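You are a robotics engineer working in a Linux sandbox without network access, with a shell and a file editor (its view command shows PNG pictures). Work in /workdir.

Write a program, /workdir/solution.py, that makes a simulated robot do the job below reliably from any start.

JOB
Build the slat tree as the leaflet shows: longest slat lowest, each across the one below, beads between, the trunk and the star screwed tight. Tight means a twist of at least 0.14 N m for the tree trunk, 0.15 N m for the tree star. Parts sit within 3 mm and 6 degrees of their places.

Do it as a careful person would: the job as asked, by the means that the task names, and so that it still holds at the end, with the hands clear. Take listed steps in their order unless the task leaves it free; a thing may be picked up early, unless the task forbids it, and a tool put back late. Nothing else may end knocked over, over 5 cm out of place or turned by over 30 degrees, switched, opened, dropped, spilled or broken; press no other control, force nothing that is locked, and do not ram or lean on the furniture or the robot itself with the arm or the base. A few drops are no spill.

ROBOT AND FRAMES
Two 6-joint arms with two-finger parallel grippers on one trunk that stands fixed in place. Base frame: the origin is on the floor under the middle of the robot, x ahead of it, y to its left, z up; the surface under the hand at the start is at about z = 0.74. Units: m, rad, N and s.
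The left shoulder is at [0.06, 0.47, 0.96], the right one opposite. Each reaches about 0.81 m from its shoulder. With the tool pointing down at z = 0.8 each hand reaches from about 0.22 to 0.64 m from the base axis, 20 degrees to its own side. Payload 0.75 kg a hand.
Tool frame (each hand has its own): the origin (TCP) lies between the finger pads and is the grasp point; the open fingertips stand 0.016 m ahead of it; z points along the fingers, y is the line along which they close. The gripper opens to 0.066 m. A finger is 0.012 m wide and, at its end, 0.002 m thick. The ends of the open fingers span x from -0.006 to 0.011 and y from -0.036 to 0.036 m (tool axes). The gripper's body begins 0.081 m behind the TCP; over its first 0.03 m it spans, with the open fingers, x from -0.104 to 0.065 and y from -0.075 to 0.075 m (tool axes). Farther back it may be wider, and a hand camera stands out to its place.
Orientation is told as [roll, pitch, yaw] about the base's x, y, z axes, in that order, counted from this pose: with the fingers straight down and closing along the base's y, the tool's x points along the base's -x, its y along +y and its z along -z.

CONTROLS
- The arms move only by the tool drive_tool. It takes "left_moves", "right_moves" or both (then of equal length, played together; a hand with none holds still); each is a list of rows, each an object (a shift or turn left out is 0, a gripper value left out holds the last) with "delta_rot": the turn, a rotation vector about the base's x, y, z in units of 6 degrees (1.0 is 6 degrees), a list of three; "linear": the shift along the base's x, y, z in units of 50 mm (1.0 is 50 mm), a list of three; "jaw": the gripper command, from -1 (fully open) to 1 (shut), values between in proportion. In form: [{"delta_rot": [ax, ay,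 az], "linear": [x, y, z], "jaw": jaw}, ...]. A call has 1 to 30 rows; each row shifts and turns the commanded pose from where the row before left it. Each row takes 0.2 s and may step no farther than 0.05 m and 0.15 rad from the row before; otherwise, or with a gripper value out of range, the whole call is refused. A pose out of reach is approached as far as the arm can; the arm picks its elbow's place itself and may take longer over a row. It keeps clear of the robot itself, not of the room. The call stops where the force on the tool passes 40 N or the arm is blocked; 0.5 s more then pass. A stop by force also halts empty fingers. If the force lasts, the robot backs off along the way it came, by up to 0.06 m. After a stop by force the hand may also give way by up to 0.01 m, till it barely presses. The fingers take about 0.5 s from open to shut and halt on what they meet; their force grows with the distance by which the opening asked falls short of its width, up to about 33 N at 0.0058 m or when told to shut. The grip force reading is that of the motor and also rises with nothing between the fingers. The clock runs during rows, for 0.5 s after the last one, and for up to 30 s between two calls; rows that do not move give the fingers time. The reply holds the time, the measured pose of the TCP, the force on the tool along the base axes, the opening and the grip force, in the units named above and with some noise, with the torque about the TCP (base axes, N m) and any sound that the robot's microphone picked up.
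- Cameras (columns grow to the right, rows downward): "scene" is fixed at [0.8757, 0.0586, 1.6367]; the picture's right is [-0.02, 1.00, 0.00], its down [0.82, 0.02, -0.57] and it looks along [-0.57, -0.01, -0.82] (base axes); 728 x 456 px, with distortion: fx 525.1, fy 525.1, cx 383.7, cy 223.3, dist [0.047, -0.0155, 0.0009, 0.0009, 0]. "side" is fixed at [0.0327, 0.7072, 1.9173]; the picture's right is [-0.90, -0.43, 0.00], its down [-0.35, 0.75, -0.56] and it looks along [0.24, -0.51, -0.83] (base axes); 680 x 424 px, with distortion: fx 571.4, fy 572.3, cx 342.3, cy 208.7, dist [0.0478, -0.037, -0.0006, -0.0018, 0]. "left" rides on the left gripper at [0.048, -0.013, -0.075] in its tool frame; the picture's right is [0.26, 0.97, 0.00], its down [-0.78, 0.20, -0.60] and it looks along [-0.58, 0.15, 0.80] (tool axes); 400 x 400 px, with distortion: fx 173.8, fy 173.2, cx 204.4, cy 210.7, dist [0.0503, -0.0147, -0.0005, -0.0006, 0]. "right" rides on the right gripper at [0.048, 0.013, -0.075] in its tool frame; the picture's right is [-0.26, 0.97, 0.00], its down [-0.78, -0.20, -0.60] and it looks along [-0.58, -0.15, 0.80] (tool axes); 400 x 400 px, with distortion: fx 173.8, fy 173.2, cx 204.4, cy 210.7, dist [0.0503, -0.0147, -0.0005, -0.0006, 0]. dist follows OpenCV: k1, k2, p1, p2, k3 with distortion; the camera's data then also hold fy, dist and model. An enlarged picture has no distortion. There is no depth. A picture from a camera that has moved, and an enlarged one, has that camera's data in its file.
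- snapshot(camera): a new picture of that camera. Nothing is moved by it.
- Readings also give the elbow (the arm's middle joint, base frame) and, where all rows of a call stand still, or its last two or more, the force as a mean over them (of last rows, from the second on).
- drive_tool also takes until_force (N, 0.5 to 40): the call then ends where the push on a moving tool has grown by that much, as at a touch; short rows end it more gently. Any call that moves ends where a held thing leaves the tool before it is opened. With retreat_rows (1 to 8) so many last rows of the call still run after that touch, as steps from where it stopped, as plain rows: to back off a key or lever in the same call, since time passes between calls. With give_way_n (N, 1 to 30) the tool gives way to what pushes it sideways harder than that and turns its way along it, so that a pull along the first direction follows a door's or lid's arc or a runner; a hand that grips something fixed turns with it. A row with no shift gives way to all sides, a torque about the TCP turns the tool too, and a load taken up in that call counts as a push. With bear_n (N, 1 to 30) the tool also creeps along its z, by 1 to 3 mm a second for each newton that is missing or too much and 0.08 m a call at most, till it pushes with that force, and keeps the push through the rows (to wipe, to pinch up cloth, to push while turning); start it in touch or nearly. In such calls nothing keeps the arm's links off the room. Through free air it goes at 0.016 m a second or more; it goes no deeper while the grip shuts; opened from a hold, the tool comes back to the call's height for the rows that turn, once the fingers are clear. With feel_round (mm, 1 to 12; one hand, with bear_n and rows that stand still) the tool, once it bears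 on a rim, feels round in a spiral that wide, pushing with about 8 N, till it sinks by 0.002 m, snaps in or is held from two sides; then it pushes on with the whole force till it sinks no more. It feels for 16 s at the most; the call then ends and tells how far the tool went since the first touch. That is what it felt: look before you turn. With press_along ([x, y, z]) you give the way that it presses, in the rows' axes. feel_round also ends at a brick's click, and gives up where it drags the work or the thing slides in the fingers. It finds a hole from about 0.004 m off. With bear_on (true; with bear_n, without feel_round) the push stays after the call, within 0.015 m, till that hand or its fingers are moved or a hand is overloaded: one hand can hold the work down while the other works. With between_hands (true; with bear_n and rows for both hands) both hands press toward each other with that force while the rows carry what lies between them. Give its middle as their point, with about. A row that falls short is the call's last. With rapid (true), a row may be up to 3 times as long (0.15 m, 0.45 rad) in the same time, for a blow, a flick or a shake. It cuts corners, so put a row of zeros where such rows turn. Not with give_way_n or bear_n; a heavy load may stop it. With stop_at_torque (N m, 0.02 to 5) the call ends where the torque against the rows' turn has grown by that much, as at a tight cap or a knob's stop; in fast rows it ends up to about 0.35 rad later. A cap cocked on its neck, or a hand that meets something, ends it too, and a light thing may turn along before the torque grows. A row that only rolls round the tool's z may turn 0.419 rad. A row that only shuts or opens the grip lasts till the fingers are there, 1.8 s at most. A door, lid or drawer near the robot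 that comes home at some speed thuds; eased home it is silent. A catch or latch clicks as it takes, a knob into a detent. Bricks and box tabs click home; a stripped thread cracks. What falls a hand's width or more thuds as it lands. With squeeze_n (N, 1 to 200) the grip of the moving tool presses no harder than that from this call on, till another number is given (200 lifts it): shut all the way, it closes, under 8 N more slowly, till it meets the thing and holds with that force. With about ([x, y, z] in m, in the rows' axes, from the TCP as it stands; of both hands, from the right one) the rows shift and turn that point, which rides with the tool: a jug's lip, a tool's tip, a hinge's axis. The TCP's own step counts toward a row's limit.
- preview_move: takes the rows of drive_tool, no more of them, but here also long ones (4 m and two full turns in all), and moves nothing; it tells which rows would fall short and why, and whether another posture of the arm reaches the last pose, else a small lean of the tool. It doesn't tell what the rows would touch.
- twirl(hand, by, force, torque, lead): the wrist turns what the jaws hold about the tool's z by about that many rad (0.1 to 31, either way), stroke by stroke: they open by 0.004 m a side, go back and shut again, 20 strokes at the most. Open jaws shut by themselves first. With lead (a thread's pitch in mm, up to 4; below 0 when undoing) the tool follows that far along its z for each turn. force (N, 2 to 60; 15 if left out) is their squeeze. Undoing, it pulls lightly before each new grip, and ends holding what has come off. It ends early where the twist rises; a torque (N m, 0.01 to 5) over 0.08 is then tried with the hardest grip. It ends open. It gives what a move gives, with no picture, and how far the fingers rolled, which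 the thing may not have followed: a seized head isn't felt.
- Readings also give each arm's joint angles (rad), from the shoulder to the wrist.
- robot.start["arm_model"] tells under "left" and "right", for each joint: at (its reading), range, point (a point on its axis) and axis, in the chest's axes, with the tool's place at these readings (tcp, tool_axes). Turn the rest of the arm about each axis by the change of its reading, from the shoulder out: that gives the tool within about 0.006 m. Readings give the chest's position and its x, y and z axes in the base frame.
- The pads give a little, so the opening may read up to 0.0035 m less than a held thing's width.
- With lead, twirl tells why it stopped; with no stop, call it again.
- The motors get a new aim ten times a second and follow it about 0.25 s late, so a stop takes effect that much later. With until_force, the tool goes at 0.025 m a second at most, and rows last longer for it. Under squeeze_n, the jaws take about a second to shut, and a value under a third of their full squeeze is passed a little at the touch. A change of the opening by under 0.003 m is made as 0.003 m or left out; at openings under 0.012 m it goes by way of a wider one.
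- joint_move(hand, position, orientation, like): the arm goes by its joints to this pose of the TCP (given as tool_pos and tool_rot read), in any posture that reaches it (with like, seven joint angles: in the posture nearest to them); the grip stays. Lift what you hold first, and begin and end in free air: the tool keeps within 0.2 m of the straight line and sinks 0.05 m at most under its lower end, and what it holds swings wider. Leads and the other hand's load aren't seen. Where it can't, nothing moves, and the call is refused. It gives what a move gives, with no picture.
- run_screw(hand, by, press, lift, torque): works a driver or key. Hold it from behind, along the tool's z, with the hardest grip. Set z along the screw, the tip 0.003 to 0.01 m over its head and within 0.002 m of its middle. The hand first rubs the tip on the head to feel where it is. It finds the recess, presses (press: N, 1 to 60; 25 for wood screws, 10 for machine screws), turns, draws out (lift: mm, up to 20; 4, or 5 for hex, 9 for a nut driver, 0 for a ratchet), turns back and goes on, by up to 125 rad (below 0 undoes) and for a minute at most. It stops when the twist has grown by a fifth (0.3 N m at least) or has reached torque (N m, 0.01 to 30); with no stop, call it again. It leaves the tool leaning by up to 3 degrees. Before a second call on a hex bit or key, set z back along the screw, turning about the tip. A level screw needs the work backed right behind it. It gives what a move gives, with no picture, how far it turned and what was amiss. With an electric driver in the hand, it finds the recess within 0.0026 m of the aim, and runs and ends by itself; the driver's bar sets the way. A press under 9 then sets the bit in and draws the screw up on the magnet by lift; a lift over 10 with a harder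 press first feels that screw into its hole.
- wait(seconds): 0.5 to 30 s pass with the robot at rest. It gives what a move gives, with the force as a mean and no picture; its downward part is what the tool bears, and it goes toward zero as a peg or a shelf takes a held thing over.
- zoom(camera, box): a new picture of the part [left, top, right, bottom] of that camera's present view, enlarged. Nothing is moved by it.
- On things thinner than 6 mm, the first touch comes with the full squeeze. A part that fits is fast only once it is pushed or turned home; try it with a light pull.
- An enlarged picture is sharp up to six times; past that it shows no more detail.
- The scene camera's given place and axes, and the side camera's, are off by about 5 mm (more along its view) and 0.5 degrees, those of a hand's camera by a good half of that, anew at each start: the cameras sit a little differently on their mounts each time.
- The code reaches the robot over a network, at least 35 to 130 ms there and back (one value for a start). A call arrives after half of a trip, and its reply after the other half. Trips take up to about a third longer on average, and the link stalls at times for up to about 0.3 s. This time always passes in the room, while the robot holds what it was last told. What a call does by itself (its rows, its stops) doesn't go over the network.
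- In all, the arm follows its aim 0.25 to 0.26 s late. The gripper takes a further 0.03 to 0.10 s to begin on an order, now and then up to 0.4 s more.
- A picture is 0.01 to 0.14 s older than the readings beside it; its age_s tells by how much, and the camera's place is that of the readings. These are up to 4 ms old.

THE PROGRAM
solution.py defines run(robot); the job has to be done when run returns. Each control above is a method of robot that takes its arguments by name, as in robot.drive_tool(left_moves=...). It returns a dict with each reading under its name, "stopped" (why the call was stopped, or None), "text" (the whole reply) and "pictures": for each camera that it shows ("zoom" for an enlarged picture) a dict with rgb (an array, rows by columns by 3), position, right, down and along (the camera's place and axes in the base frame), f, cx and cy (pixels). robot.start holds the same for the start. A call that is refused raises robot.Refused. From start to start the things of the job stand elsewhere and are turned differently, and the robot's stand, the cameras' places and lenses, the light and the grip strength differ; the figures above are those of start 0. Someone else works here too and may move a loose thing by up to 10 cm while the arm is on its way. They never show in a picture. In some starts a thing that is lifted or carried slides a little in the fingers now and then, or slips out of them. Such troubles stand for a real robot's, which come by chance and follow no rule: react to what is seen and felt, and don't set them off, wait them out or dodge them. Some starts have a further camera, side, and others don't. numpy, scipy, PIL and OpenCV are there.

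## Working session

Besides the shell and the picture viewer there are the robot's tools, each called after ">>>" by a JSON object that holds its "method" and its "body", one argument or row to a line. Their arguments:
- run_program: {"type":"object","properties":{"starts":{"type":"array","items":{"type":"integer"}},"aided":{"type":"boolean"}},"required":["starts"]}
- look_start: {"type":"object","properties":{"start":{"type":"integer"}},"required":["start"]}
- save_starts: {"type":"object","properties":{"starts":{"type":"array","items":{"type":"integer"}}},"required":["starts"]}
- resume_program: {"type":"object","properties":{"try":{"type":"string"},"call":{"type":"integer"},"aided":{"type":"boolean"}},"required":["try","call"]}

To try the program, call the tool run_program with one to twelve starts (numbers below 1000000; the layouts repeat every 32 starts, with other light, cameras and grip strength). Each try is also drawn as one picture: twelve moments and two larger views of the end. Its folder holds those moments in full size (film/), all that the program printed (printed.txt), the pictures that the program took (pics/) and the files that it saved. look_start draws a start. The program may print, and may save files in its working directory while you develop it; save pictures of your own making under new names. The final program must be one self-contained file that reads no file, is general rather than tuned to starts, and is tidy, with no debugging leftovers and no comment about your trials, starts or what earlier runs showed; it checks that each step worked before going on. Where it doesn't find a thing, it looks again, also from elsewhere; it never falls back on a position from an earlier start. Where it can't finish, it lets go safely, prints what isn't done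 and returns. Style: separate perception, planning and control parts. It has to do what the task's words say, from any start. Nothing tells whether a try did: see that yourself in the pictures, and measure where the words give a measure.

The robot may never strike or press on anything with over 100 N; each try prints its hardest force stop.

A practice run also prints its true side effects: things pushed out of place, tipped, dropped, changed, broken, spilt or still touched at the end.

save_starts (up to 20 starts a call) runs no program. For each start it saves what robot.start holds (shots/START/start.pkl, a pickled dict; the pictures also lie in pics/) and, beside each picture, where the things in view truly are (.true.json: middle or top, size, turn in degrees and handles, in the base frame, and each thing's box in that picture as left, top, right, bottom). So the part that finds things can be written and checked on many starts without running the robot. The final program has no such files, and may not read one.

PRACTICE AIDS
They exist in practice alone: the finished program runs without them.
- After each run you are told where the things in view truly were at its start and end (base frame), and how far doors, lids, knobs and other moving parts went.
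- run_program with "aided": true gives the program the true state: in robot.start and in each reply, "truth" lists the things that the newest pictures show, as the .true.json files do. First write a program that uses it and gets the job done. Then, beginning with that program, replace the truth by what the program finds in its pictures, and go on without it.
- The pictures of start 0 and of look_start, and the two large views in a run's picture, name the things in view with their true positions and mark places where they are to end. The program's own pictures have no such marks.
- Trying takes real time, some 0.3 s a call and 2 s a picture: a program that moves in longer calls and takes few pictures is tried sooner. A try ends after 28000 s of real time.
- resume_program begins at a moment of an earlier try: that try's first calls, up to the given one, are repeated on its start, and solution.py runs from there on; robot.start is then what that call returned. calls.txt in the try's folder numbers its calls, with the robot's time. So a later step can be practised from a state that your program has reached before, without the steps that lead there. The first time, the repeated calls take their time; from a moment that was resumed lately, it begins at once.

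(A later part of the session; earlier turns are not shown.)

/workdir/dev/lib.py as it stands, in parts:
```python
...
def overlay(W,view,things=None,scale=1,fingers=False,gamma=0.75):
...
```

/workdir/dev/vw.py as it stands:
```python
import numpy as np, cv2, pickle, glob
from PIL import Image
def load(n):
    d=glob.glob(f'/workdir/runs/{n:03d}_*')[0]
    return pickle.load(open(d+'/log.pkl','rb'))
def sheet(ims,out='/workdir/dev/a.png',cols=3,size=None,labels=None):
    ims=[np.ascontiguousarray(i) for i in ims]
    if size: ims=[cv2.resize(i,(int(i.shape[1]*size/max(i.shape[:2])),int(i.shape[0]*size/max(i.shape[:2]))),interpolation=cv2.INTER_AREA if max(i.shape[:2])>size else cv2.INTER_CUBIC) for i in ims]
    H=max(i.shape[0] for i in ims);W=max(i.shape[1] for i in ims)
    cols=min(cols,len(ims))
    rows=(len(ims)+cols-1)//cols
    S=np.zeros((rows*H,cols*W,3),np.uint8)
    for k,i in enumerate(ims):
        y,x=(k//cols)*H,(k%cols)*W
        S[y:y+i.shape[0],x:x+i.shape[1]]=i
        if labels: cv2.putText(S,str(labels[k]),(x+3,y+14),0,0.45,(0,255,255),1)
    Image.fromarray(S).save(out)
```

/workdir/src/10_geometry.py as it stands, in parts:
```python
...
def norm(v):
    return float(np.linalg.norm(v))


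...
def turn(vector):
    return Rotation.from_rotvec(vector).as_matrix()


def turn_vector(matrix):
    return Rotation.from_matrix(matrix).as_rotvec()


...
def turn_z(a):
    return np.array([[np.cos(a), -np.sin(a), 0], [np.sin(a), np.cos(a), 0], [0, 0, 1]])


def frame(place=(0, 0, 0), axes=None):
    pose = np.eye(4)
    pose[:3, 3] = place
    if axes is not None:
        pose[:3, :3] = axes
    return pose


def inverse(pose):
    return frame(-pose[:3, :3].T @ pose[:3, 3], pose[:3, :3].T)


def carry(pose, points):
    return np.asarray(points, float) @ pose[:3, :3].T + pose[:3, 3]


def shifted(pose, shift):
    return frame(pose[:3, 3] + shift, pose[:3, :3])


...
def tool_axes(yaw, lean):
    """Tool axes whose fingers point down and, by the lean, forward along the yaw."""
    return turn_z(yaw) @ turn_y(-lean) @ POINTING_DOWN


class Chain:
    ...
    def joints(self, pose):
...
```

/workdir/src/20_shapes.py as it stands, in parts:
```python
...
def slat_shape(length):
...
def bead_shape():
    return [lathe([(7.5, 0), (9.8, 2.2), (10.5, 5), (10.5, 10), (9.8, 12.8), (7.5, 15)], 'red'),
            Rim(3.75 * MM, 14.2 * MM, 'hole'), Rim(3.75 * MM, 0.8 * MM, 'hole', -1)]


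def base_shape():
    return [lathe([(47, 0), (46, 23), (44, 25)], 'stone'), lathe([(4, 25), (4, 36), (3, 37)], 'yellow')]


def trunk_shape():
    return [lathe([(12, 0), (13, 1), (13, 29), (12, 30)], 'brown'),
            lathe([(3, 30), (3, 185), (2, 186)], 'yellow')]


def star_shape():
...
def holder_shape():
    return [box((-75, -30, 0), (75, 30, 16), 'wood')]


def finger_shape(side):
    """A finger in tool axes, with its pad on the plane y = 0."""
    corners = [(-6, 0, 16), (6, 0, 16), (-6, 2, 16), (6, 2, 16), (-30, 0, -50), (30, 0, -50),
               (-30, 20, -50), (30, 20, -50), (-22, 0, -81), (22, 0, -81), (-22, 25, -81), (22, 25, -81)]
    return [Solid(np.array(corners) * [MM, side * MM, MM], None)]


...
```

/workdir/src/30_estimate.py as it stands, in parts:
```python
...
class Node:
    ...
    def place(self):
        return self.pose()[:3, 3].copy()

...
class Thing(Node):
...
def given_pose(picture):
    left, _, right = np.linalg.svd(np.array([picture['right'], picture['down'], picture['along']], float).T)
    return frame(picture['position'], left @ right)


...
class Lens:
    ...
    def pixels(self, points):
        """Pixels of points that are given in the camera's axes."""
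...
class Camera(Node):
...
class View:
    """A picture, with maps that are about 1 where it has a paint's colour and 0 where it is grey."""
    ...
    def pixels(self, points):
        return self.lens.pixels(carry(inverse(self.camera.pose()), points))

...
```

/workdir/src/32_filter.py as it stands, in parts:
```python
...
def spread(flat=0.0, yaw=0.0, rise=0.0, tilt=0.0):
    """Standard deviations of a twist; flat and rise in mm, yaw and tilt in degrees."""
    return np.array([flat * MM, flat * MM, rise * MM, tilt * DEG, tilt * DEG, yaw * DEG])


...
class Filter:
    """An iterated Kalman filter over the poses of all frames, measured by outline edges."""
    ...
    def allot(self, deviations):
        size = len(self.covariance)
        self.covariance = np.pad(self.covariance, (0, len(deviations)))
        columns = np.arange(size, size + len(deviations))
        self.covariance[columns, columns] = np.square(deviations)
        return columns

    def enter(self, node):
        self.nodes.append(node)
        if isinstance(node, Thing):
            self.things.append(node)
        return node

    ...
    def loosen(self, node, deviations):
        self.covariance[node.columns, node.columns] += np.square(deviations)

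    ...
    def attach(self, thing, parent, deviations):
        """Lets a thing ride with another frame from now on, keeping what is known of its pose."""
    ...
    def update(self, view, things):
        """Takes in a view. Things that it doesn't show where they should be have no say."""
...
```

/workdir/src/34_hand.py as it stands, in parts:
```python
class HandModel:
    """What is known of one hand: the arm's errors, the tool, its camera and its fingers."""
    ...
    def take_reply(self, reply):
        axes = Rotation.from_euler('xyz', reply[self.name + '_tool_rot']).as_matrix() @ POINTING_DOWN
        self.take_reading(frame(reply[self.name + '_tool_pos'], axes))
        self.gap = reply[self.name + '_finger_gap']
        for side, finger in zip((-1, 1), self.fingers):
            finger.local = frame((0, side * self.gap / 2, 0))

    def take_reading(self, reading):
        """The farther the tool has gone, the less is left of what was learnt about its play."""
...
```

View /workdir/start0/pics/000_scene.png

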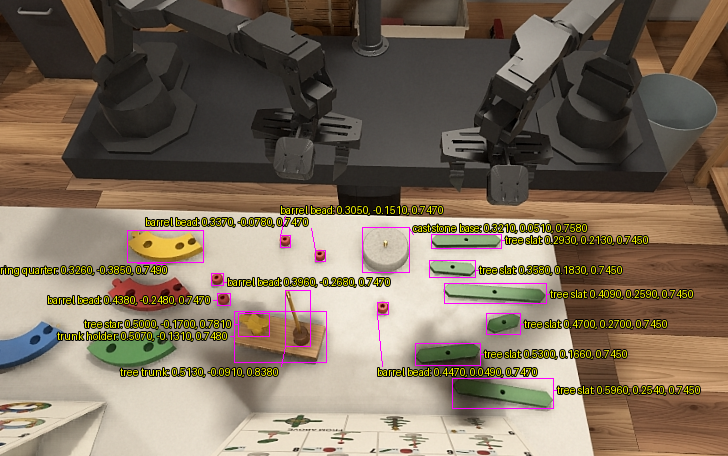

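```bash
cd /workdir; cat > src/50_control.py <<'E'

# ======================================================================================
# Control
# ======================================================================================


def line(start, end, step):
    """Poses on the straight way between two, without the first, at most a step apart."""
    shift, rotation = end[:3, 3] - start[:3, 3], turn_vector(end[:3, :3] @ start[:3, :3].T)
    count = int(max(1, np.ceil(norm(shift) / step), np.ceil(norm(rotation) / (4 * step))))
    return [frame(start[:3, 3] + k / count * shift, turn(k / count * rotation) @ start[:3, :3]) for k in range(1, count + 1)]


class Hand(HandModel):
    """Moves one arm. Each joint's aim is led by what gravity and friction will take from it."""

    SAG = np.array([0, -15, -12, 0, 4, 0]) / 1000
    DRAG = np.array([2, 12, 9, 4, 5, 3]) / 1000

    def __init__(self, robot, world, name):
        super().__init__(world, name, robot.start)
        self.robot, self.sense = robot, np.zeros(6)
        self.aim = self.arm.read + self.SAG

    def pose(self):
        return self.tool.pose()

    def joints_for(self, pose):
        return self.arm.joints_for(pose @ inverse(self.tool.local))

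    def call(self, control, **arguments):
        reply = getattr(self.robot, control)(**arguments)
        for hand in self.world.hands:
            hand.take_reply(reply)
        return reply

    def rows_for(self, path):
        """Rows that take the joints through a list of readings."""
        rows, last, command = [], self.arm.read, self.chain.pose(self.aim)
        for q in path:
            self.sense = np.clip(self.sense + (q - last) / 0.0005, -1, 1)
            self.aim, last = q + self.SAG + self.DRAG * self.sense, q
            for pose in line(command, self.chain.pose(self.aim), 0.036):
                rows.append({'linear': ((pose[:3, 3] - command[:3, 3]) / 0.05).tolist(),
                             'delta_rot': (turn_vector(pose[:3, :3] @ command[:3, :3].T) / (6 * DEG)).tolist()})
                command = pose
        return rows

    def follow(self, path, rest=1, **options):
        before = self.arm.read
        rows = self.rows_for(path) + [{'linear': [0, 0, 0]}] * rest
        for first in range(0, len(rows), 30):
            reply = self.call('drive_tool', **{self.name + '_moves': rows[first:first + 30]}, **options)
            if reply['stopped']:
                self.sense = np.zeros(6)
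                self.aim = self.arm.read + self.SAG
                return reply
        return reply

    def slide(self, pose, step=10 * MM, **options):
        return self.follow([self.joints_for(p) for p in line(self.pose(), pose, step)], **options)

    def swing(self, q, **options):
        start = self.arm.read
        count = int(np.ceil(max(np.abs(q - start).max() / 0.08, 1))) + 2
        ease = (1 - np.cos(np.arange(1, count + 1) / count * np.pi)) / 2
        return self.follow([start + share * (q - start) for share in ease], **options)

    def grip(self, gap, **options):
        jaw = float(np.clip(1 - 2 * gap / FULL_GAP, -1, 1))
        return self.call('drive_tool', **{self.name + '_moves': [{'jaw': jaw}]}, **options)
E
cat > dev/xp.py <<'E'

# ---- experiment helpers (dev only) ----
import pickle,time
np.set_printoptions(precision=2,suppress=True,linewidth=200)
LOG=[]
class Spy:
    def __init__(s,r): s.r=r;s.start=r.start;s.Refused=r.Refused;s.tag='';s.n=0
    def __getattr__(s,n):
        def f(**k):
            r=getattr(s.r,n)(**k);s.n+=1
            if n in('snapshot','zoom'): LOG.append(dict(kind='pic',tag=s.tag,cam=k['camera'],pic=list(r['pictures'].values())[0],truth=r.get('truth'),n=s.n))
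            else: LOG.append(dict(kind='move',tag=s.tag,call=n,args=k,r={a:b for a,b in r.items() if a!='pictures'},n=s.n))
            return r
        return f
def from_truth(W,truth,flat=0.4,yaw=0.4):
    for t in truth:
        n=t['name'];z=TABLE_Z;L=0
        if n=='tree slat': L=t['size'][0];k,sh='slat',slat_shape(L)
        elif n=='barrel bead': k,sh='bead',bead_shape()
        elif n=='cast stone base': k,sh='base',base_shape()
        elif n=='tree trunk': k,sh,z='trunk',trunk_shape(),TABLE_Z+TRUNK_SEAT
        elif n=='tree star': k,sh,z='star',star_shape(),TABLE_Z+STAR_SEAT
        elif n=='trunk holder': k,sh='holder',holder_shape()
        else: continue
        W.enter(Thing(k,sh,W.allot(spread(flat,yaw,0.05,0.03)),frame(t['centre'][:2]+[z],turn_z(t['yaw']*DEG)),None,L))
class X:
    def __init__(s,robot):
        s.robot=robot=Spy(robot);st=robot.start;s.W=W=Filter()
        s.L,s.R=W.hands=[Hand(robot,W,n) for n in('left','right')]
        s.C={h.name:h.camera for h in W.hands}
        for n in('scene','side'): s.C[n]=W.enter(Camera(n,W.allot(spread(5,.5,8,.5)),given_pose(st['pictures'][n]),None,st['pictures'][n]))
        from_truth(W,st['truth'])
        for n in('scene','side','left','right'): s.take(n,st['pictures'][n],'start')
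    def get(s,k): return [t for t in s.W.things if t.kind==k]
    def take(s,cam,pic,tag,things=None,say=False):
        for h in s.W.hands:
            if h.name==cam: h.take_reading(given_pose(pic)@inverse(h.camera.given))
        v=View(s.C[cam],pic);before=s.C[cam].pose();S=s.W.update(v,s.W.things if things is None else things)
        d=inverse(before)@s.C[cam].pose()
        if say: print(cam[:2],tag,'jump %.1fmm %.2fdeg'%(norm(d[:3,3])/MM,norm(turn_vector(d[:3,:3]))/DEG),' '.join('%s%d'%(t.kind[:2],min(9,q.share*10)) for t,q in S.items() if q.points>=8))
        if LOG and LOG[-1]['kind']=='pic': LOG[-1].update(campose=s.C[cam].pose(),white=s.C[cam].white,things=[(t.kind,t.length,t.pose()) for t in s.W.things],tools=[(h.pose(),h.gap) for h in s.W.hands])
        return S
    def look(s,cam,tag,at=None,r=0.03,things=None,say=False):
        s.robot.tag=tag
        if at is None: pic=s.robot.snapshot(camera=cam)['pictures'][cam]
        else:
            c=s.C[cam];p=carry(inverse(c.pose()),at);px=c.lens.pixels(p);w=r/p[2]*c.lens.focal[0]*np.sqrt(1+(p[0]**2+p[1]**2)/p[2]**2)
            box=np.clip(np.r_[px-w,px+w],0,np.r_[c.lens.size,c.lens.size])
            if min(box[2:]-box[:2])<8: return {}
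            pic=s.robot.zoom(camera=cam,box=box.tolist())['pictures']['zoom']
        return s.take(cam,pic,tag,things,say)
    def err(s,h,pose,tag=''):
        p=h.pose();print(tag,'err',(p[:3,3]-pose[:3,3])/MM,turn_vector(p[:3,:3]@pose[:3,:3].T)/DEG)
    def save(s): pickle.dump(dict(start=s.robot.start,log=LOG),open('log.pkl','wb'))
def azim(h,p): return float(np.arctan2(p[1]-h.chain.shoulder[1],p[0]-h.chain.shoulder[0]))
def run(robot):
    x=X(robot)
    try: main(x)
    finally: x.save()
E
cat > dev/build.py <<'E'
import sys,glob
parts=sorted(glob.glob('/workdir/src/[1-6]*.py'))
if len(sys.argv)>1: parts=[p for p in parts if '/6' not in p or sys.argv[1].startswith('y')]+(['/workdir/dev/xp.py'] if sys.argv[1].startswith('x') else [])+['/workdir/dev/%s.py'%sys.argv[1]]
s=''.join(open(p).read() for p in parts)
compile(s,'solution.py','exec');open('/workdir/solution.py','w').write(s);print(len(s.splitlines()),'lines')
E
cat > dev/x1.py <<'E'

def main(x):
    L,R,W=x.L,x.R,x.W
    base,trunk,star=x.get('base')[0],x.get('trunk')[0],x.get('star')[0]
    L.swing(L.joints_for(frame((0.30,0.33,1.0),tool_axes(-0.5,0))))
    # survey and close views of the shapes
    for k,(p,yaw,lean) in enumerate([((0.33,-0.15,0.98),60,0),((0.36,-0.3,0.93),0,0),((0.3,-0.1,0.88),120,0),((0.38,-0.2,1.0),-60,0)]):
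        R.swing(R.joints_for(frame(p,tool_axes(yaw*DEG,lean*DEG))),rest=2);x.look('right','grid',say=True)
    b=base.place()
    for yaw,lean,d,z in [(50,0,0.0,0.83),(50,30,0.05,0.80),(130,0,0,0.81),(-40,0,0,0.81)]:
        a=yaw*DEG
        R.swing(R.joints_for(frame((b[0]-d*np.cos(a),b[1]-d*np.sin(a),z),tool_axes(a,lean*DEG))),rest=2)
        x.look('right','near',say=True);x.look('right','base',b+[0,0,.015],0.06,say=True);x.look('right','stud',b+[0,0,.03],0.015,say=True)
    x.look('scene','sbase',b+[0,0,.015],0.06,say=True);x.look('side','sbase',b+[0,0,.015],0.06,say=True)
    t=trunk.place();a=azim(R,t);top=t+[0,0,TRUNK_HEIGHT]
    R.slide(shifted(R.pose(),[0,0,0.17]),step=0.03)
    x.look('scene','sstar',star.place()+[0,0,.03],0.045,say=True);x.look('side','sstar',star.place()+[0,0,.03],0.045,say=True)
    x.look('scene','scol',t+[0,0,.02],0.03,say=True);x.look('side','scol',t+[0,0,.02],0.03,say=True)
    pose=frame(top+[0,0,0.03],tool_axes(a,0));R.swing(R.joints_for(pose),rest=2);x.err(R,pose,'over')
    x.look('right','near',say=True);x.look('right','tip',top,0.02,say=True)
    R.grip(0.03)
    pose=frame(trunk.place()+[0,0,TRUNK_HEIGHT-0.03],tool_axes(a,0))
    R.slide(shifted(pose,[0,0,0.01]));x.err(R,pose,'pre');x.look('right','near',say=True);x.look('right','tip',top-[0,0,0.02],0.03,say=True)
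    pose=frame(trunk.place()+[0,0,TRUNK_HEIGHT-0.03],tool_axes(a,0))
    R.slide(pose,step=0.003);x.err(R,pose,'at')
    r=R.grip(0);print('gap',R.gap,r['right_finger_force']);x.err(R,pose,'shut')
    W.attach(trunk,R.tool,spread(1,10,1,1))
    x.look('right','held',things=[trunk],say=True)
    R.slide(shifted(R.pose(),[0,0,0.06]),rest=2);W.loosen(trunk,spread(1,10,1,2))
    x.look('right','held',say=True);print('trunk in hand',trunk.local[:3,3]/MM,trunk.local[:3,2]/DEG)
    x.look('right','heldz',trunk.place()+[0,0,0.02],0.04,say=True);print('trunk in hand',trunk.local[:3,3]/MM,trunk.local[:3,2]/DEG)
    def want(z):
        p=frame(base.place()+[0,0,z],turn(np.cross(trunk.pose()[:3,2],UP))@trunk.pose()[:3,:3])
        return p@inverse(trunk.local)
    R.swing(R.joints_for(want(0.06)),rest=2)
    for z in (0.05,0.042):
        x.look('right','held',say=True);x.look('right','heldz',trunk.place(),0.05,say=True)
        x.look('scene','sheld',trunk.place(),0.06,say=True);x.look('side','sheld',trunk.place(),0.06,say=True)
        print('trunk in hand',trunk.local[:3,3]/MM,trunk.local[:3,2]/DEG)
        pose=want(z);R.slide(pose,step=0.002,rest=2);x.err(R,pose,'z%g'%z)
    print('calls',x.robot.n)
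    for z in (0.036,0.032,0.028,0.024):
        pose=want(z);r=R.slide(pose,step=0.001,rest=3);x.err(R,pose,'z%g'%z);print(r['right_mean force'],r['text'][-60:])
    x.look('scene','sheld',trunk.place(),0.06,say=True);x.look('side','sheld',trunk.place(),0.06,say=True)
    print('calls',x.robot.n)
    r=R.call('twirl',hand='right',by=25,force=30,torque=0.2,lead=1.25);print(r['text'])
    x.look('scene','sheld',trunk.place(),0.06,things=[]);x.look('side','sheld',trunk.place(),0.06,things=[])
E
python dev/build.py x1
```

```text
974 lines
```

>>> {"method": "run_program", "body": {
  "starts": [19],
  "aided": true
}}

```text
start 19: the program ran to its end; ended at 162 s after 67 calls; force stops 0; side effects: none; picture: runs/007_start19/film.png
truly, at the start (base frame, m): cast stone base middle [0.357, -0.018, 0.758], turned -49.0 degrees; tree slat middle [0.366, 0.179, 0.745], turned -94.0 degrees; barrel bead middle [0.221, -0.077, 0.747], turned -161.0 degrees; tree slat middle [0.549, 0.13, 0.745], turned -88.0 degrees; barrel bead middle [0.288, -0.121, 0.747], turned 62.0 degrees; tree slat middle [0.255, 0.235, 0.745], turned -97.0 degrees; barrel bead middle [0.322, -0.233, 0.747], turned 144.0 degrees; tree slat middle [0.48, 0.17, 0.745], turned -93.0 degrees; barrel bead middle [0.433, -0.152, 0.747], turned -178.0 degrees; tree slat middle [0.314, 0.193, 0.745], turned -97.0 degrees; barrel bead middle [0.392, -0.242, 0.747], turned -155.0 degrees; tree slat middle [0.43, 0.188, 0.745], turned -89.0 degrees; tree trunk middle [0.54, -0.215, 0.838], turned 161.0 degrees; tree star middle [0.514, -0.291, 0.781], turned -109.0 degrees; trunk holder middle [0.527, -0.253, 0.748], turned -109.0 degrees; ring quarter middle [0.276, -0.435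, 0.749], turned -92.0 degrees
truly, at the end (base frame, m): cast stone base middle [0.348, -0.019, 0.758], turned 102.0 degrees; tree slat middle [0.366, 0.179, 0.745], turned -94.0 degrees; barrel bead middle [0.221, -0.077, 0.747], turned -161.0 degrees; tree slat middle [0.549, 0.13, 0.745], turned -88.0 degrees; barrel bead middle [0.288, -0.121, 0.747], turned 62.0 degrees; tree slat middle [0.255, 0.235, 0.745], turned -97.0 degrees; barrel bead middle [0.322, -0.233, 0.747], turned 144.0 degrees; tree slat middle [0.48, 0.17, 0.745], turned -93.0 degrees; barrel bead middle [0.433, -0.152, 0.747], turned -178.0 degrees; tree slat middle [0.314, 0.193, 0.745], turned -97.0 degrees; barrel bead middle [0.392, -0.242, 0.747], turned -155.0 degrees; tree slat middle [0.43, 0.188, 0.745], turned -89.0 degrees; tree trunk middle [0.348, -0.019, 0.863], turned 139.0 degrees; tree star middle [0.514, -0.291, 0.781], turned -108.0 degrees; trunk holder middle [0.526, -0.253, 0.748], turned -108.0 degrees; leaflet middle [0.721, -0.015, 0.873], turned -96.0 degrees
[-1.54 -0.82  5.74] [-0.31  0.42  0.08]
ri near jump 0.7mm 0.06deg be9 tr4 st9 ho9
ri tip jump 0.1mm 0.02deg tr1 ho9
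at err [-1.48 -0.56 -4.94] [-0.34  0.43  0.07]
gap 0.0047 29.1
shut err [-1.54 -0.24 -7.72] [-0.16  0.34 -0.23]
ri held jump 0.0mm 0.00deg tr5
ri held jump 0.4mm 0.15deg ba6 sl7 be9 tr6 st9 ho9
trunk in hand [ -3.35  -0.65 147.86] [ -2.01  -0.01 -57.26]
ri heldz jump 0.0mm 0.00deg tr5 ho4
trunk in hand [ -3.35  -0.65 147.86] [ -2.01  -0.01 -57.26]
ri held jump 0.6mm 0.06deg ba9 sl9 be9 sl9 be9 be9 sl9 be9 sl0 tr4 st8 ho9
ri heldz jump 0.3mm 0.03deg ba7 tr2
sc sheld jump 0.0mm 0.00deg 
si sheld jump 0.2mm 0.02deg ba6 be2 be5 tr5
trunk in hand [ -3.38  -0.63 147.72] [ -2.01  -0.   -57.26]
z0.05 err [-0.07 -0.56 -6.91] [-0.99  0.19 -0.  ]
ri held jump 0.1mm 0.04deg ba9 sl9 be9 sl8 be9 be9 sl9 be9 sl0 tr4 st8 ho9
ri heldz jump 0.2mm 0.02deg ba7 tr3
sc sheld jump 0.0mm 0.00deg 
si sheld jump 0.2mm 0.01deg ba6 be4 tr4
trunk in hand [ -3.37  -0.63 147.56] [ -2.01  -0.   -57.26]
z0.042 err [-1.19  0.63 -4.29] [-0.43  0.38  0.07]
calls 58
z0.036 err [-0.38 -0.15 -2.13] [-0.48  0.09 -0.03]
[5.0, 8.65, 0.41] st axes: [[1.0, 0.0, 0.0], [0.0, 1.0, 0.0], [0.0, 0.0, 1.0]]
z0.032 err [-0.76  0.25 -0.63] [-0.3   0.12 -0.  ]
[3.44, 5.82, 0.77] st axes: [[1.0, 0.0, 0.0], [0.0, 1.0, 0.0], [0.0, 0.0, 1.0]]
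z0.028 err [-0.75  0.16  1.96] [-0.24  0.01 -0.01]
[2.87, 4.85, 0.93] st axes: [[1.0, 0.0, 0.0], [0.0, 1.0, 0.0], [0.0, 0.0, 1.0]]
z0.024 err [4.28 1.82 4.82] [ 0.69 -0.67 -0.34]
[2.92, 2.55, 10.68] : [[1.0, 0.0, 0.0], [0.0, 1.0, -0.0001], [0.0, 0.0001, 1.0]]
sc sheld jump 0.0mm 0.00deg 
si sheld jump 0.1mm 0.01deg ba7 be5 tr4
calls 64
clock: 161.6
left_tool_pos: [0.2985, 0.3244, 1.002]
left_tool_rot: [-0.059, -0.023, -0.429]
left_contact_force: [-0.2, 0.0, 0.0]
left_mean force: [-0.01, -0.2, 0.07]
left_ft_torque: [-0.02, 0.01, 0.01]
left_finger_gap: 0.0659
left_finger_force: 0.1
left_joint angles: [0.508, -0.26, 0.0, 2.044, 0.058, 1.33, 0.063]
left_elbow: [0.043, 0.4789, 1.265]
right_tool_pos: [0.3492, -0.0155, 0.9165]
right_tool_rot: [0.03, -0.017, -1.576]
right_contact_force: [-2.3, -2.7, 0.5]
right_mean force: [-3.2, -4.89, -0.54]
right_ft_torque: [-0.13, 0.13, 0.01]
right_finger_gap: 0.0515
right_finger_force: 0.1
right_joint angles: [1.018, 0.707, 0.0, 0.976, -0.035, 1.457, 2.597]
right_elbow: [0.1861, -0.2662, 1.1491]
chest position: [-0.0, -0.0002, 0.9602]
chest axes: [[1.0, 0.0, 0.0], [0.0, 1.0, 0.0], [0.0, 0.0, 1.0]]
fingers rolled: 7.348
strokes: 8
```

```bash
cd /workdir/dev; head -32 ../runs/007*/printed.txt | cut -c1-150; cat > show.py <<'E'
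from lib import *
def recon(D,e):
    """Filter-like object with the poses logged at a picture."""
    W=Filter();shp=dict(bead=bead_shape,base=base_shape,trunk=trunk_shape,star=star_shape,holder=holder_shape)
    for k,L,p in e['things']: W.things.append(Thing(k,slat_shape(L) if k=='slat' else shp[k](),None,p,None,L))
    c=Camera(e['cam'],None,e['campose'],None,e['pic']);c.white=e['white']
    class H: pass
    for p,g in e['tools']:
        h=H();h.tool=None;h.fingers=[Thing('finger',finger_shape(s),None,p@frame((0,s*g/2,0))) for s in(-1,1)];W.hands.append(h)
    return W,View(c,e['pic'])
if __name__=='__main__':
    D=load(int(sys.argv[1]));tags=sys.argv[2].split(',');P=[e for e in D['log'] if e['kind']=='pic' and 'things' in e and (e['tag'] in tags or str(e['n']) in tags)]
    ims=[]
    for e in P:
        W,v=recon(D,e);ims.append(overlay(W,v,things=[] if 'raw' in sys.argv else None,fingers='f' in sys.argv))
    print(len(ims));sheet(ims,cols=int(sys.argv[3]) if len(sys.argv)>3 else 4,labels=['%s %s %d'%(e['cam'],e['tag'],e['n']) for e in P])
E
python show.py 7 base,stud,tip,heldz 4; cp a.png b.png; python show.py 7 sheld,sbase,sstar,scol 3; python -c "
from vw import *
D=load(7)
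for e in D['log']:
    if e['kind']=='move' and e['call']=='twirl': print({k:v for k,v in e['r'].items() if k not in ('text','truth') and not k.startswith(('left','chest'))})"
```

```text
ri grid jump 2.2mm 0.49deg ba8 sl9 be9 sl9 be9 be9 sl9 be9 be9 sl9 tr8 st6 ho9
ri grid jump 0.8mm 0.16deg be9 be9 be9 be9 st5 ho9
ri grid jump 1.5mm 0.18deg ba8 be9 sl9 be9 sl9 be9 sl8
ri grid jump 0.6mm 0.18deg be9 be9 be9 be9 st7 ho9
ri near jump 3.0mm 0.25deg ba9 sl8 sl6 be9 sl8
ri base jump 0.1mm 0.02deg ba7
ri stud jump 0.3mm 0.05deg ba9
ri near jump 1.6mm 0.28deg ba9 sl8 sl6 be9 sl8
ri base jump 0.7mm 0.18deg ba7 sl9 sl9 sl9
ri stud jump 0.2mm 0.05deg ba8
ri near jump 0.2mm 0.18deg ba7 sl8 be9 sl9 sl8 sl7
ri base jump 0.4mm 0.08deg ba7 sl8
ri stud jump 0.6mm 0.17deg ba9
ri near jump 0.8mm 0.40deg ba9 sl6 be9 be9 be9 tr7 st7 ho9
ri base jump 0.5mm 0.12deg ba6
ri stud jump 0.1mm 0.02deg ba9
sc sbase jump 0.0mm 0.00deg 
si sbase jump 0.8mm 0.03deg ba6 be0
sc sstar jump 0.0mm 0.00deg tr5
si sstar jump 3.1mm 0.21deg tr3 st8 ho7
sc scol jump 0.0mm 0.00deg tr4
si scol jump 0.4mm 0.02deg tr4 st6 ho6
over err [-0.8  -1.71 -7.24] [-0.7   0.39 -0.04]
ri near jump 1.8mm 0.32deg ba8 be9 tr4 st9 ho9
ri tip jump 0.3mm 0.11deg tr3 ho9
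pre err [-1.54 -0.82  5.74] [-0.31  0.42  0.08]
ri near jump 0.7mm 0.06deg be9 tr4 st9 ho9
ri tip jump 0.1mm 0.02deg tr1 ho9
at err [-1.48 -0.56 -4.94] [-0.34  0.43  0.07]
gap 0.0047 29.1
shut err [-1.54 -0.24 -7.72] [-0.16  0.34 -0.23]
ri held jump 0.0mm 0.00deg tr5
13
14
{'stopped': None, 'clock': 161.6, 'right_tool_pos': [0.3492, -0.0155, 0.9165], 'right_tool_rot': [0.03, -0.017, -1.576], 'right_contact_force': [-2.3, -2.7, 0.5], 'right_mean force': [-3.2, -4.89, -0.54], 'right_ft_torque': [-0.13, 0.13, 0.01], 'right_finger_gap': 0.0515, 'right_finger_force': 0.1, 'right_joint angles': [1.018, 0.707, 0.0, 0.976, -0.035, 1.457, 2.597], 'right_elbow': [0.1861, -0.2662, 1.1491], 'fingers rolled': 7.348, 'strokes': 8}
```

View /workdir/dev/b.png

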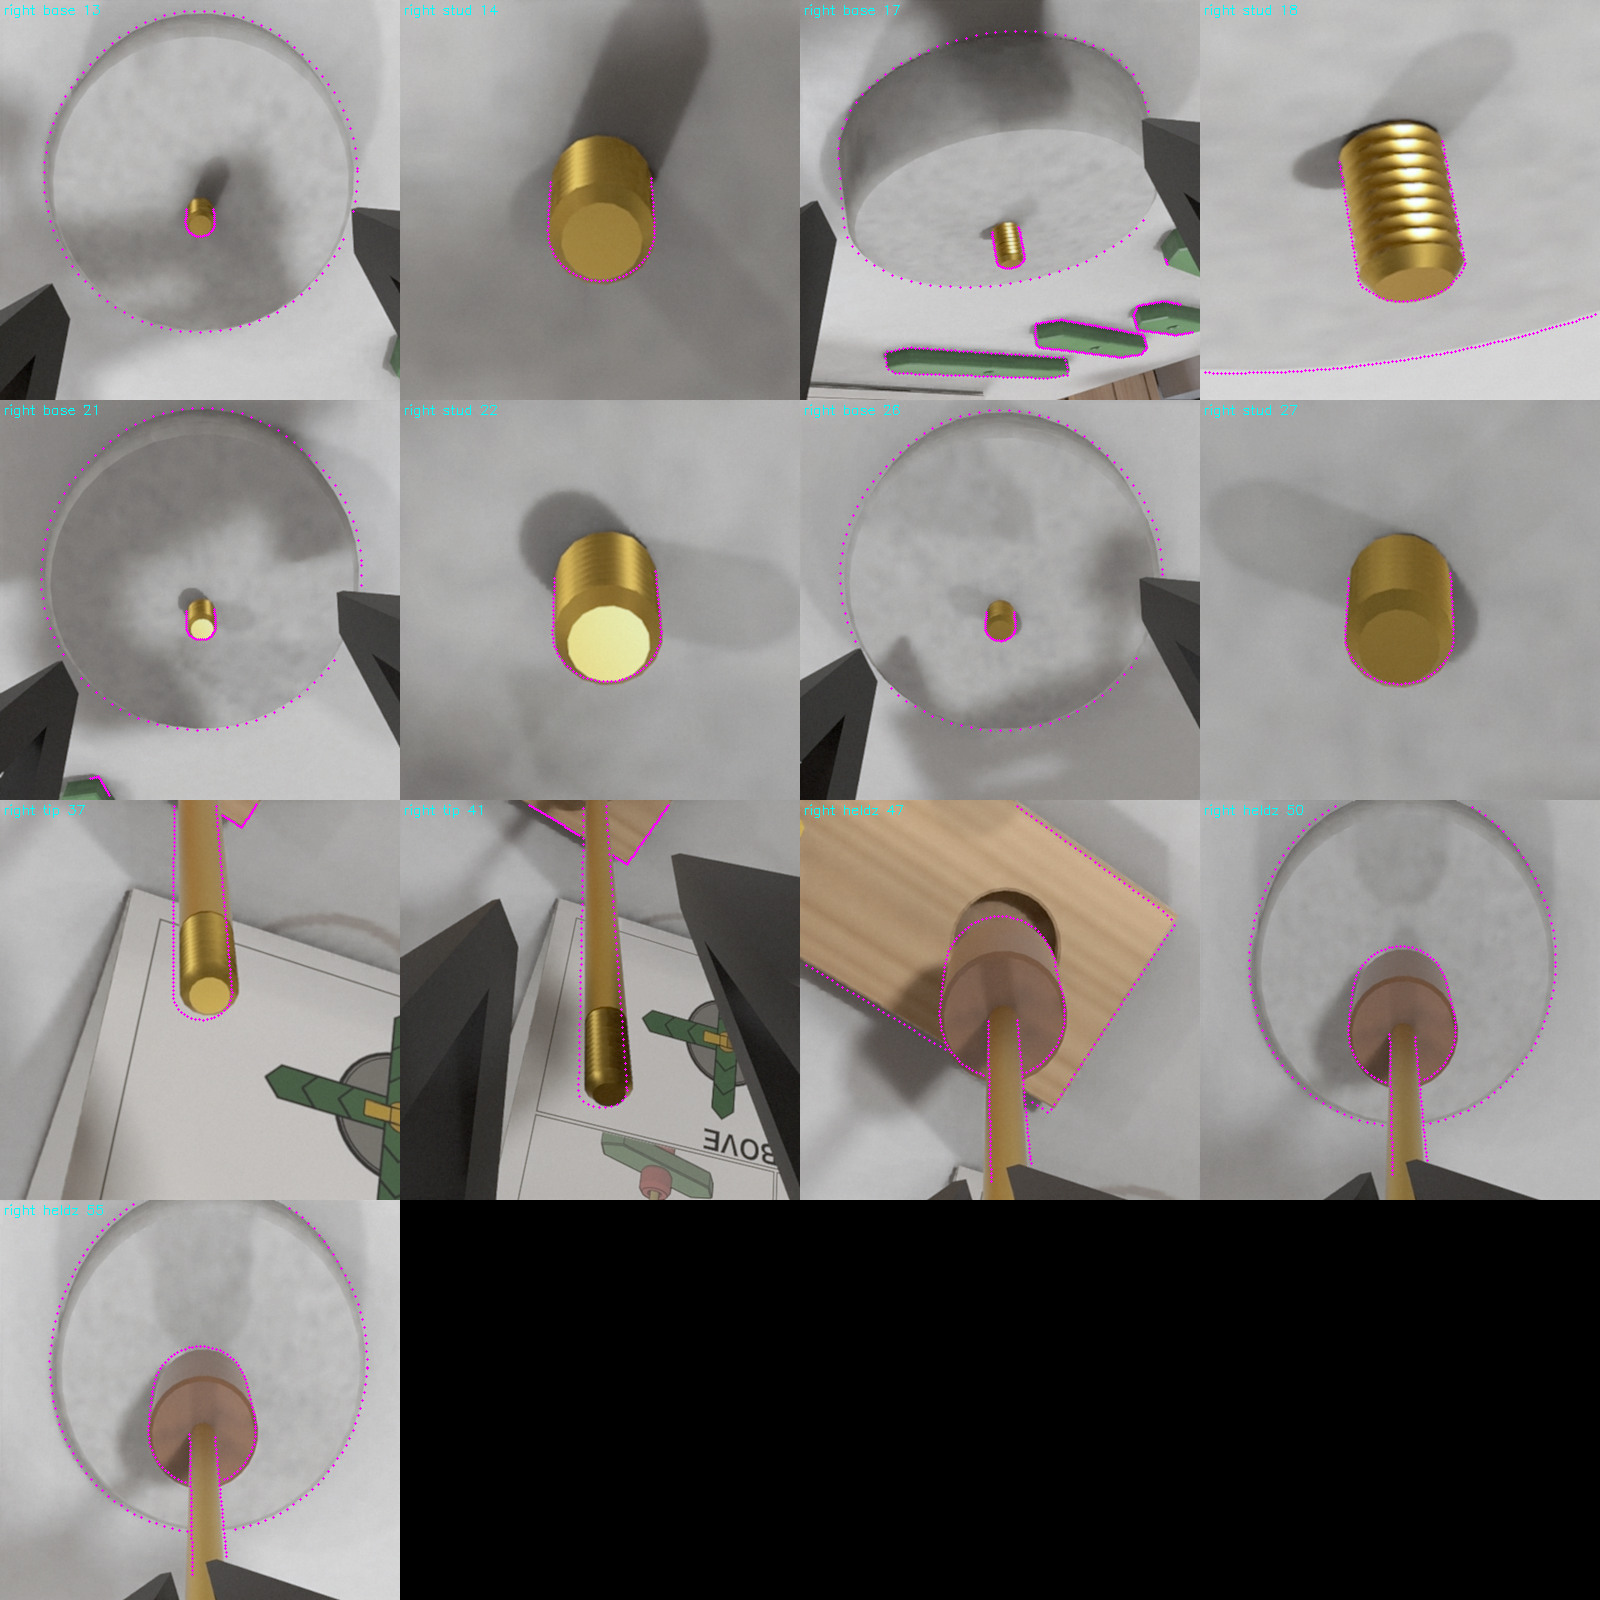

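View /workdir/dev/a.png

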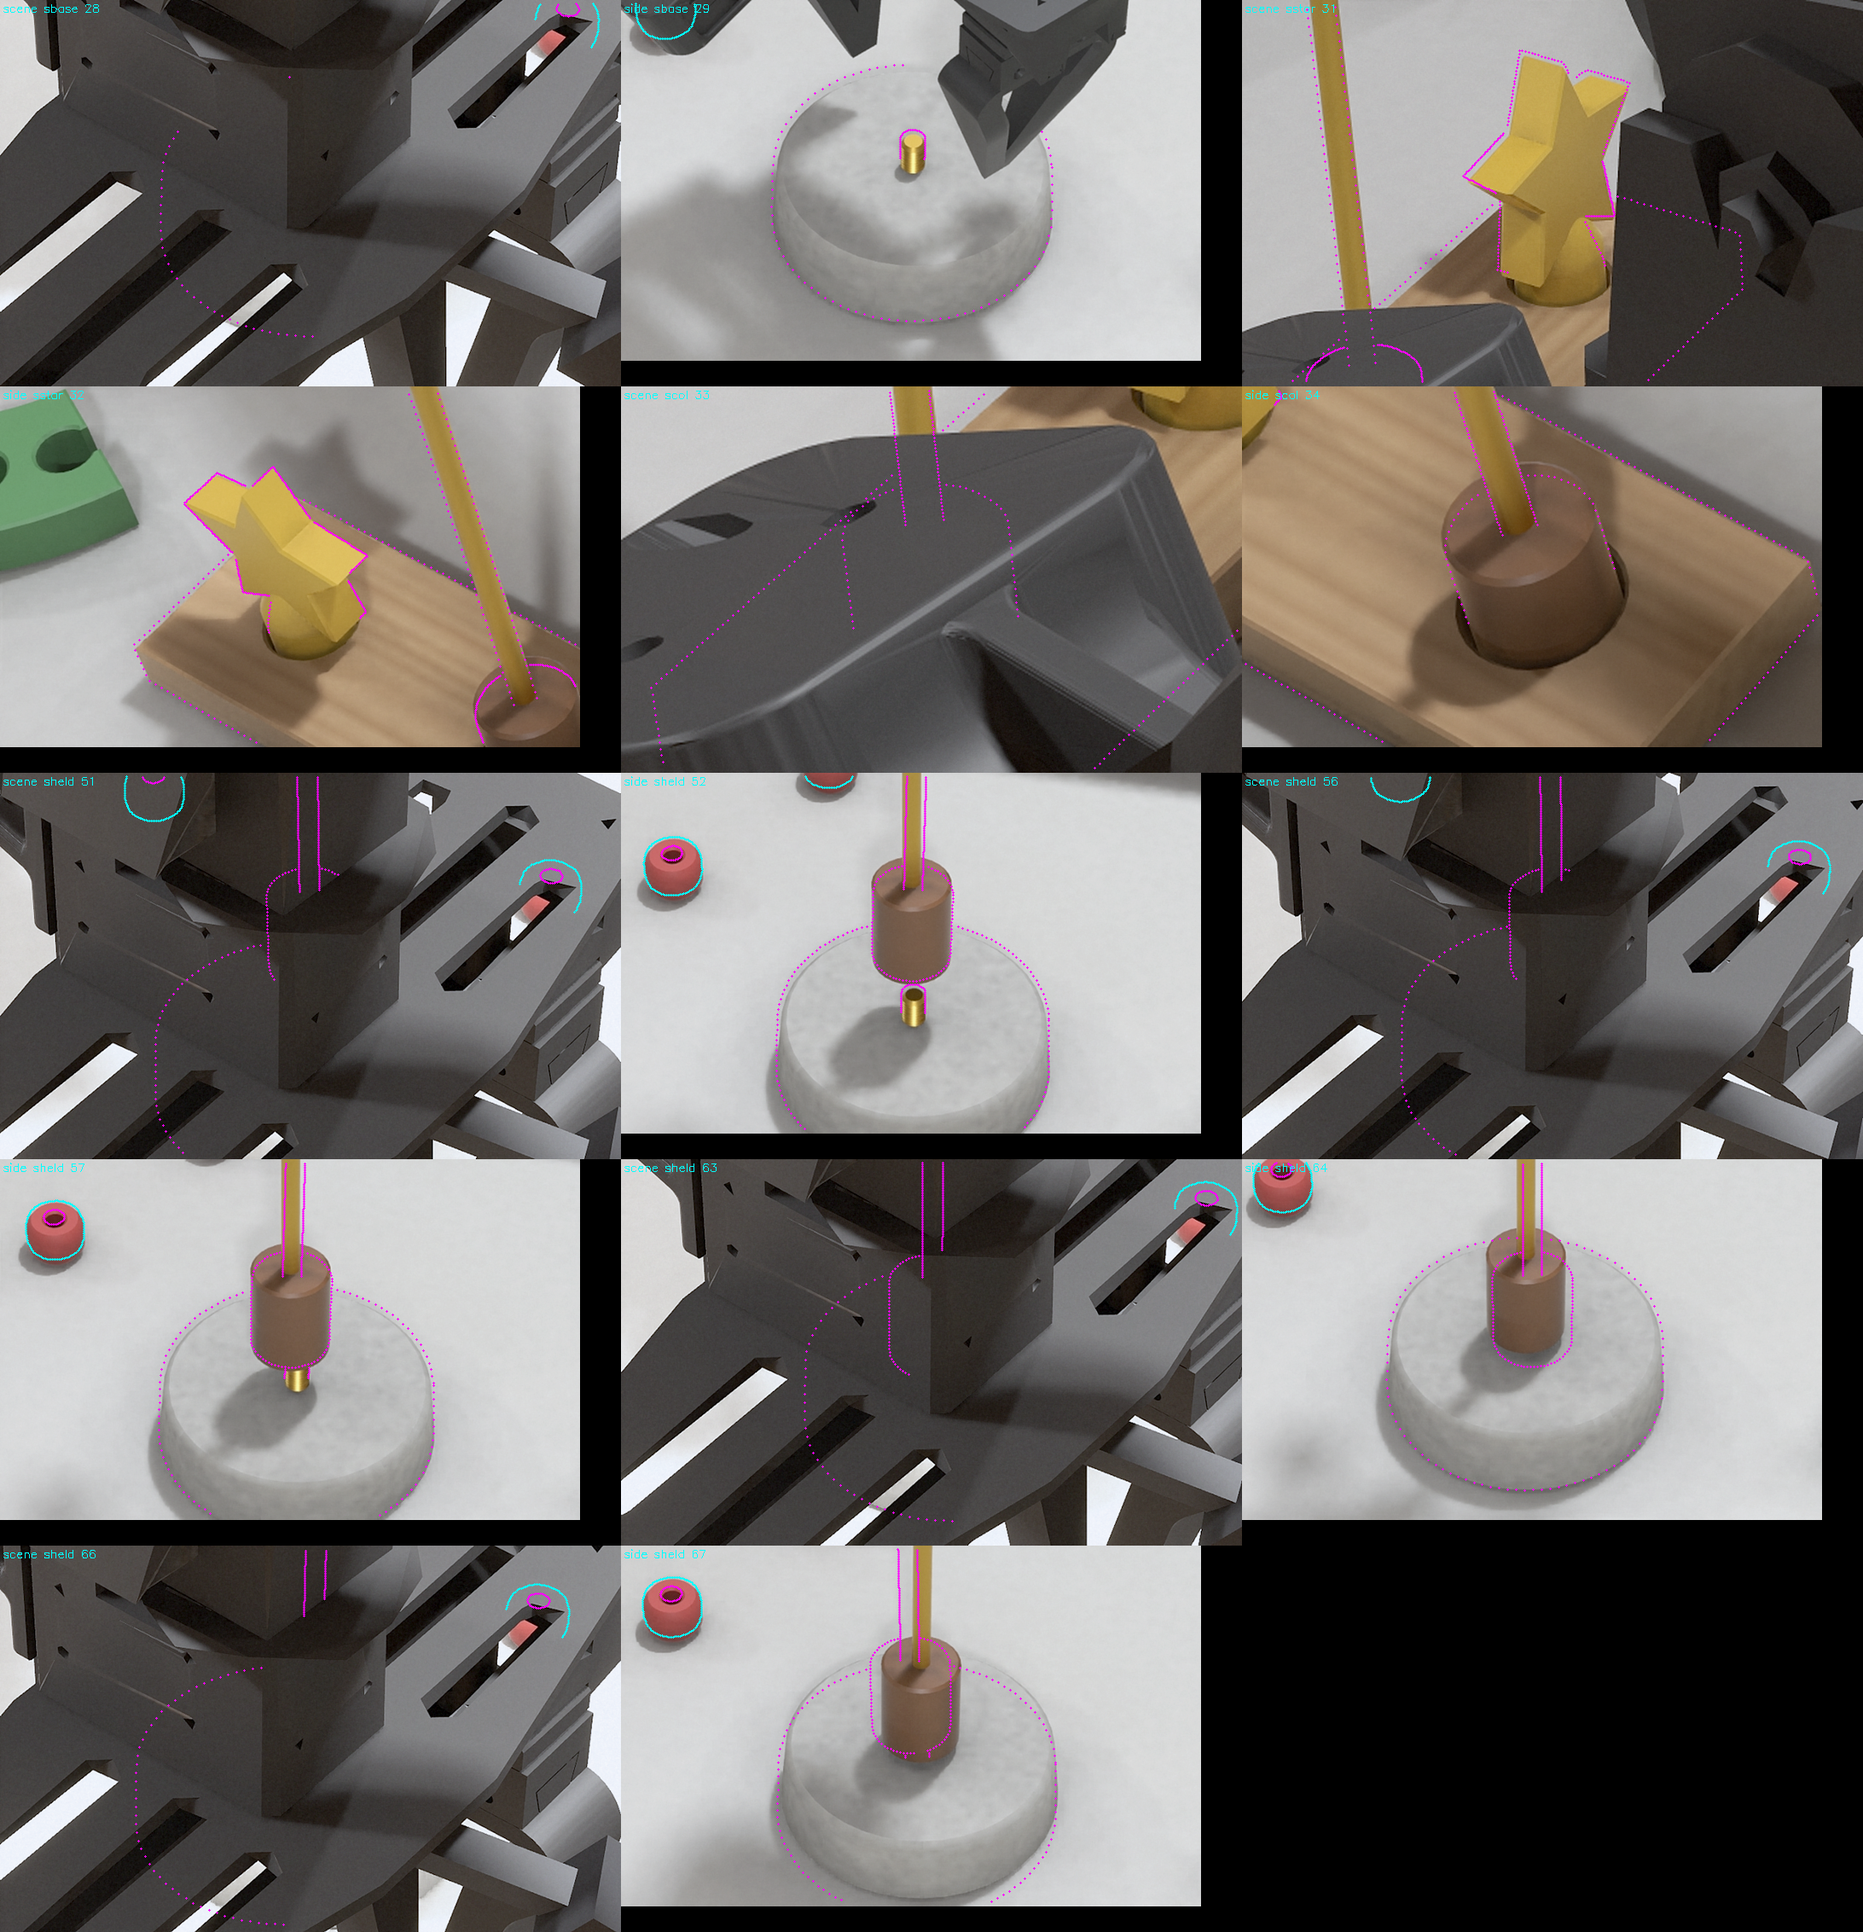

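```bash
cd /workdir/dev; tail -5 ../runs/007*/calls.txt | cut -c1-200; cat > lag.py <<'E'
from lib import *
D=load(int(sys.argv[1]));st=D['start'];W=Filter();name=sys.argv[2]
h=HandModel(W,name,st);cmd=frame(h.reading[:3,3]+[0,0,0.008],POINTING_DOWN);q0=h.arm.read
for e in D['log']:
    if e['kind']!='move': continue
    h.take_reply(e['r'])
    rows=e['args'].get(name+'_moves')
    if not rows: continue
    for r in rows:
        cmd=frame(cmd[:3,3]+0.05*np.array(r.get('linear',[0,0,0])),turn(6*DEG*np.array(r.get('delta_rot',[0,0,0])))@cmd[:3,:3])
    q=h.arm.read
    f=lambda v:' '.join('%5.0f'%a for a in v*1000)
    print('%3d'%e['n'],'dq',f(q-q0),'| lag',f(h.chain.joints(cmd)-q),'| F',np.array(e['r'][name+'_contact_force']),e['r']['stopped'] or '')
    q0=q
E
python lag.py 7 right
```

```text
63 94.4 s zoom
64 94.6 s zoom
65 161.6 s twirl
66 161.7 s zoom
67 161.9 s zoom
  2 dq    -9    43   143   -25  -209 -1051 | lag    -1    -7    -2    -1     1    -1 | F [-1.4 -1.8  1. ] 
  4 dq  -345  -180   413     4  -231   701 | lag    -8   -26    -4     1     3     1 | F [ 6.7  4.5 -0.5] 
  6 dq   472   360  -340    -7   -33 -1622 | lag     5    -9    -9    -6     2     8 | F [-2.9 -4.8  1.6] 
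  8 dq  -265  -168  -118    13   301  2547 | lag    -5   -29   -18     4    10     3 | F [ 2.1  1.1 -3.9] 
  9 dq   -33   -22   -17     4    38   297 | lag    -4   -28   -14     3     5     4 | F [ 2.2  2.7 -2.8] 
 11 dq   289   592  -395   -16  -199 -1632 | lag     5    -0   -27    -2    13     3 | F [-4.1 -5.8  2.2] 
 15 dq    44  -313   830  -413 -1010   439 | lag     3   -32    -5    13     7   -13 | F [ 4.6  7.  -5.1] 
 19 dq   -48   337  -817   425   970 -1841 | lag    -1    -8   -14    -3     5     3 | F [-4.5 -6.4  1. ] 
 23 dq    -1    11   -18     6    21  2536 | lag    -3   -11   -11     0     3     1 | F [-3.7 -6.5  1.4] 
 24 dq    -0    -0     1     1    -4   428 | lag    -4   -13   -10     2     6     5 | F [-1.8 -3.6  1.2] 
 30 dq     2  -109  -366     1   480     7 | lag    -7    -1   -27     2    13     1 | F [ -8.9 -11.   -3.4] 
 35 dq  -502   -10    85   -18   -75 -1689 | lag    -1   -28   -20    -2    10     1 | F [14.7  7.1  1.5] 
 38 dq    -0    -2    10     0    -7    -0 | lag    -1   -25   -30    -2    17     1 | F [15.   7.9  1. ] 
 39 dq    -0    12   125    10  -141    -5 | lag    -1    -1   -16     1     6     2 | F [-0.7 -0.8  3.7] 
 42 dq    -0     9    19    -0   -26     0 | lag    -1    -3   -13     0     6     8 | F [-0.4 -0.2  3.2] 
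 43 dq    -0    -0    10     2   -13     5 | lag    -1    -3   -23    -2    18     3 | F [10.5  5.   7.9] 
 45 dq     1   -11  -145    -2   171     5 | lag    -1   -12   -42     0    25     4 | F [-5.4 -2.4 -3.8] 
 48 dq   518   -71   142   -19  -106   516 | lag    -0   -38    -9    -3     5     7 | F [ 8.4 14.4  0.6] 
 53 dq    -0    -0    30    -7   -32     2 | lag    -3   -37    -2     0    -0    -1 | F [ 8.7 13.2 -0.4] 
 58 dq    -0    -2    22     8   -27    -2 | lag    -3   -32    -2     0     1     1 | F [ 5.6 10.   0.4] 
 59 dq    -0    -1    14    -5   -15     1 | lag    -3   -28    -2    -3    -1    -1 | F [4.6 7.5 1. ] 
 60 dq     0     0     8     2   -11     0 | lag    -3   -26    -1     3    -2    -0 | F [3.  6.1 0.6] 
 61 dq     0    -1     6    -1    -7     1 | lag    -3   -22     1     4    -6    -1 | F [2.7 4.  0.1] 
 62 dq    -6     1     2    -1   -23     1 | lag     3     3     8     5     6    -1 | F [ 2.   1.6 10.8] 
```

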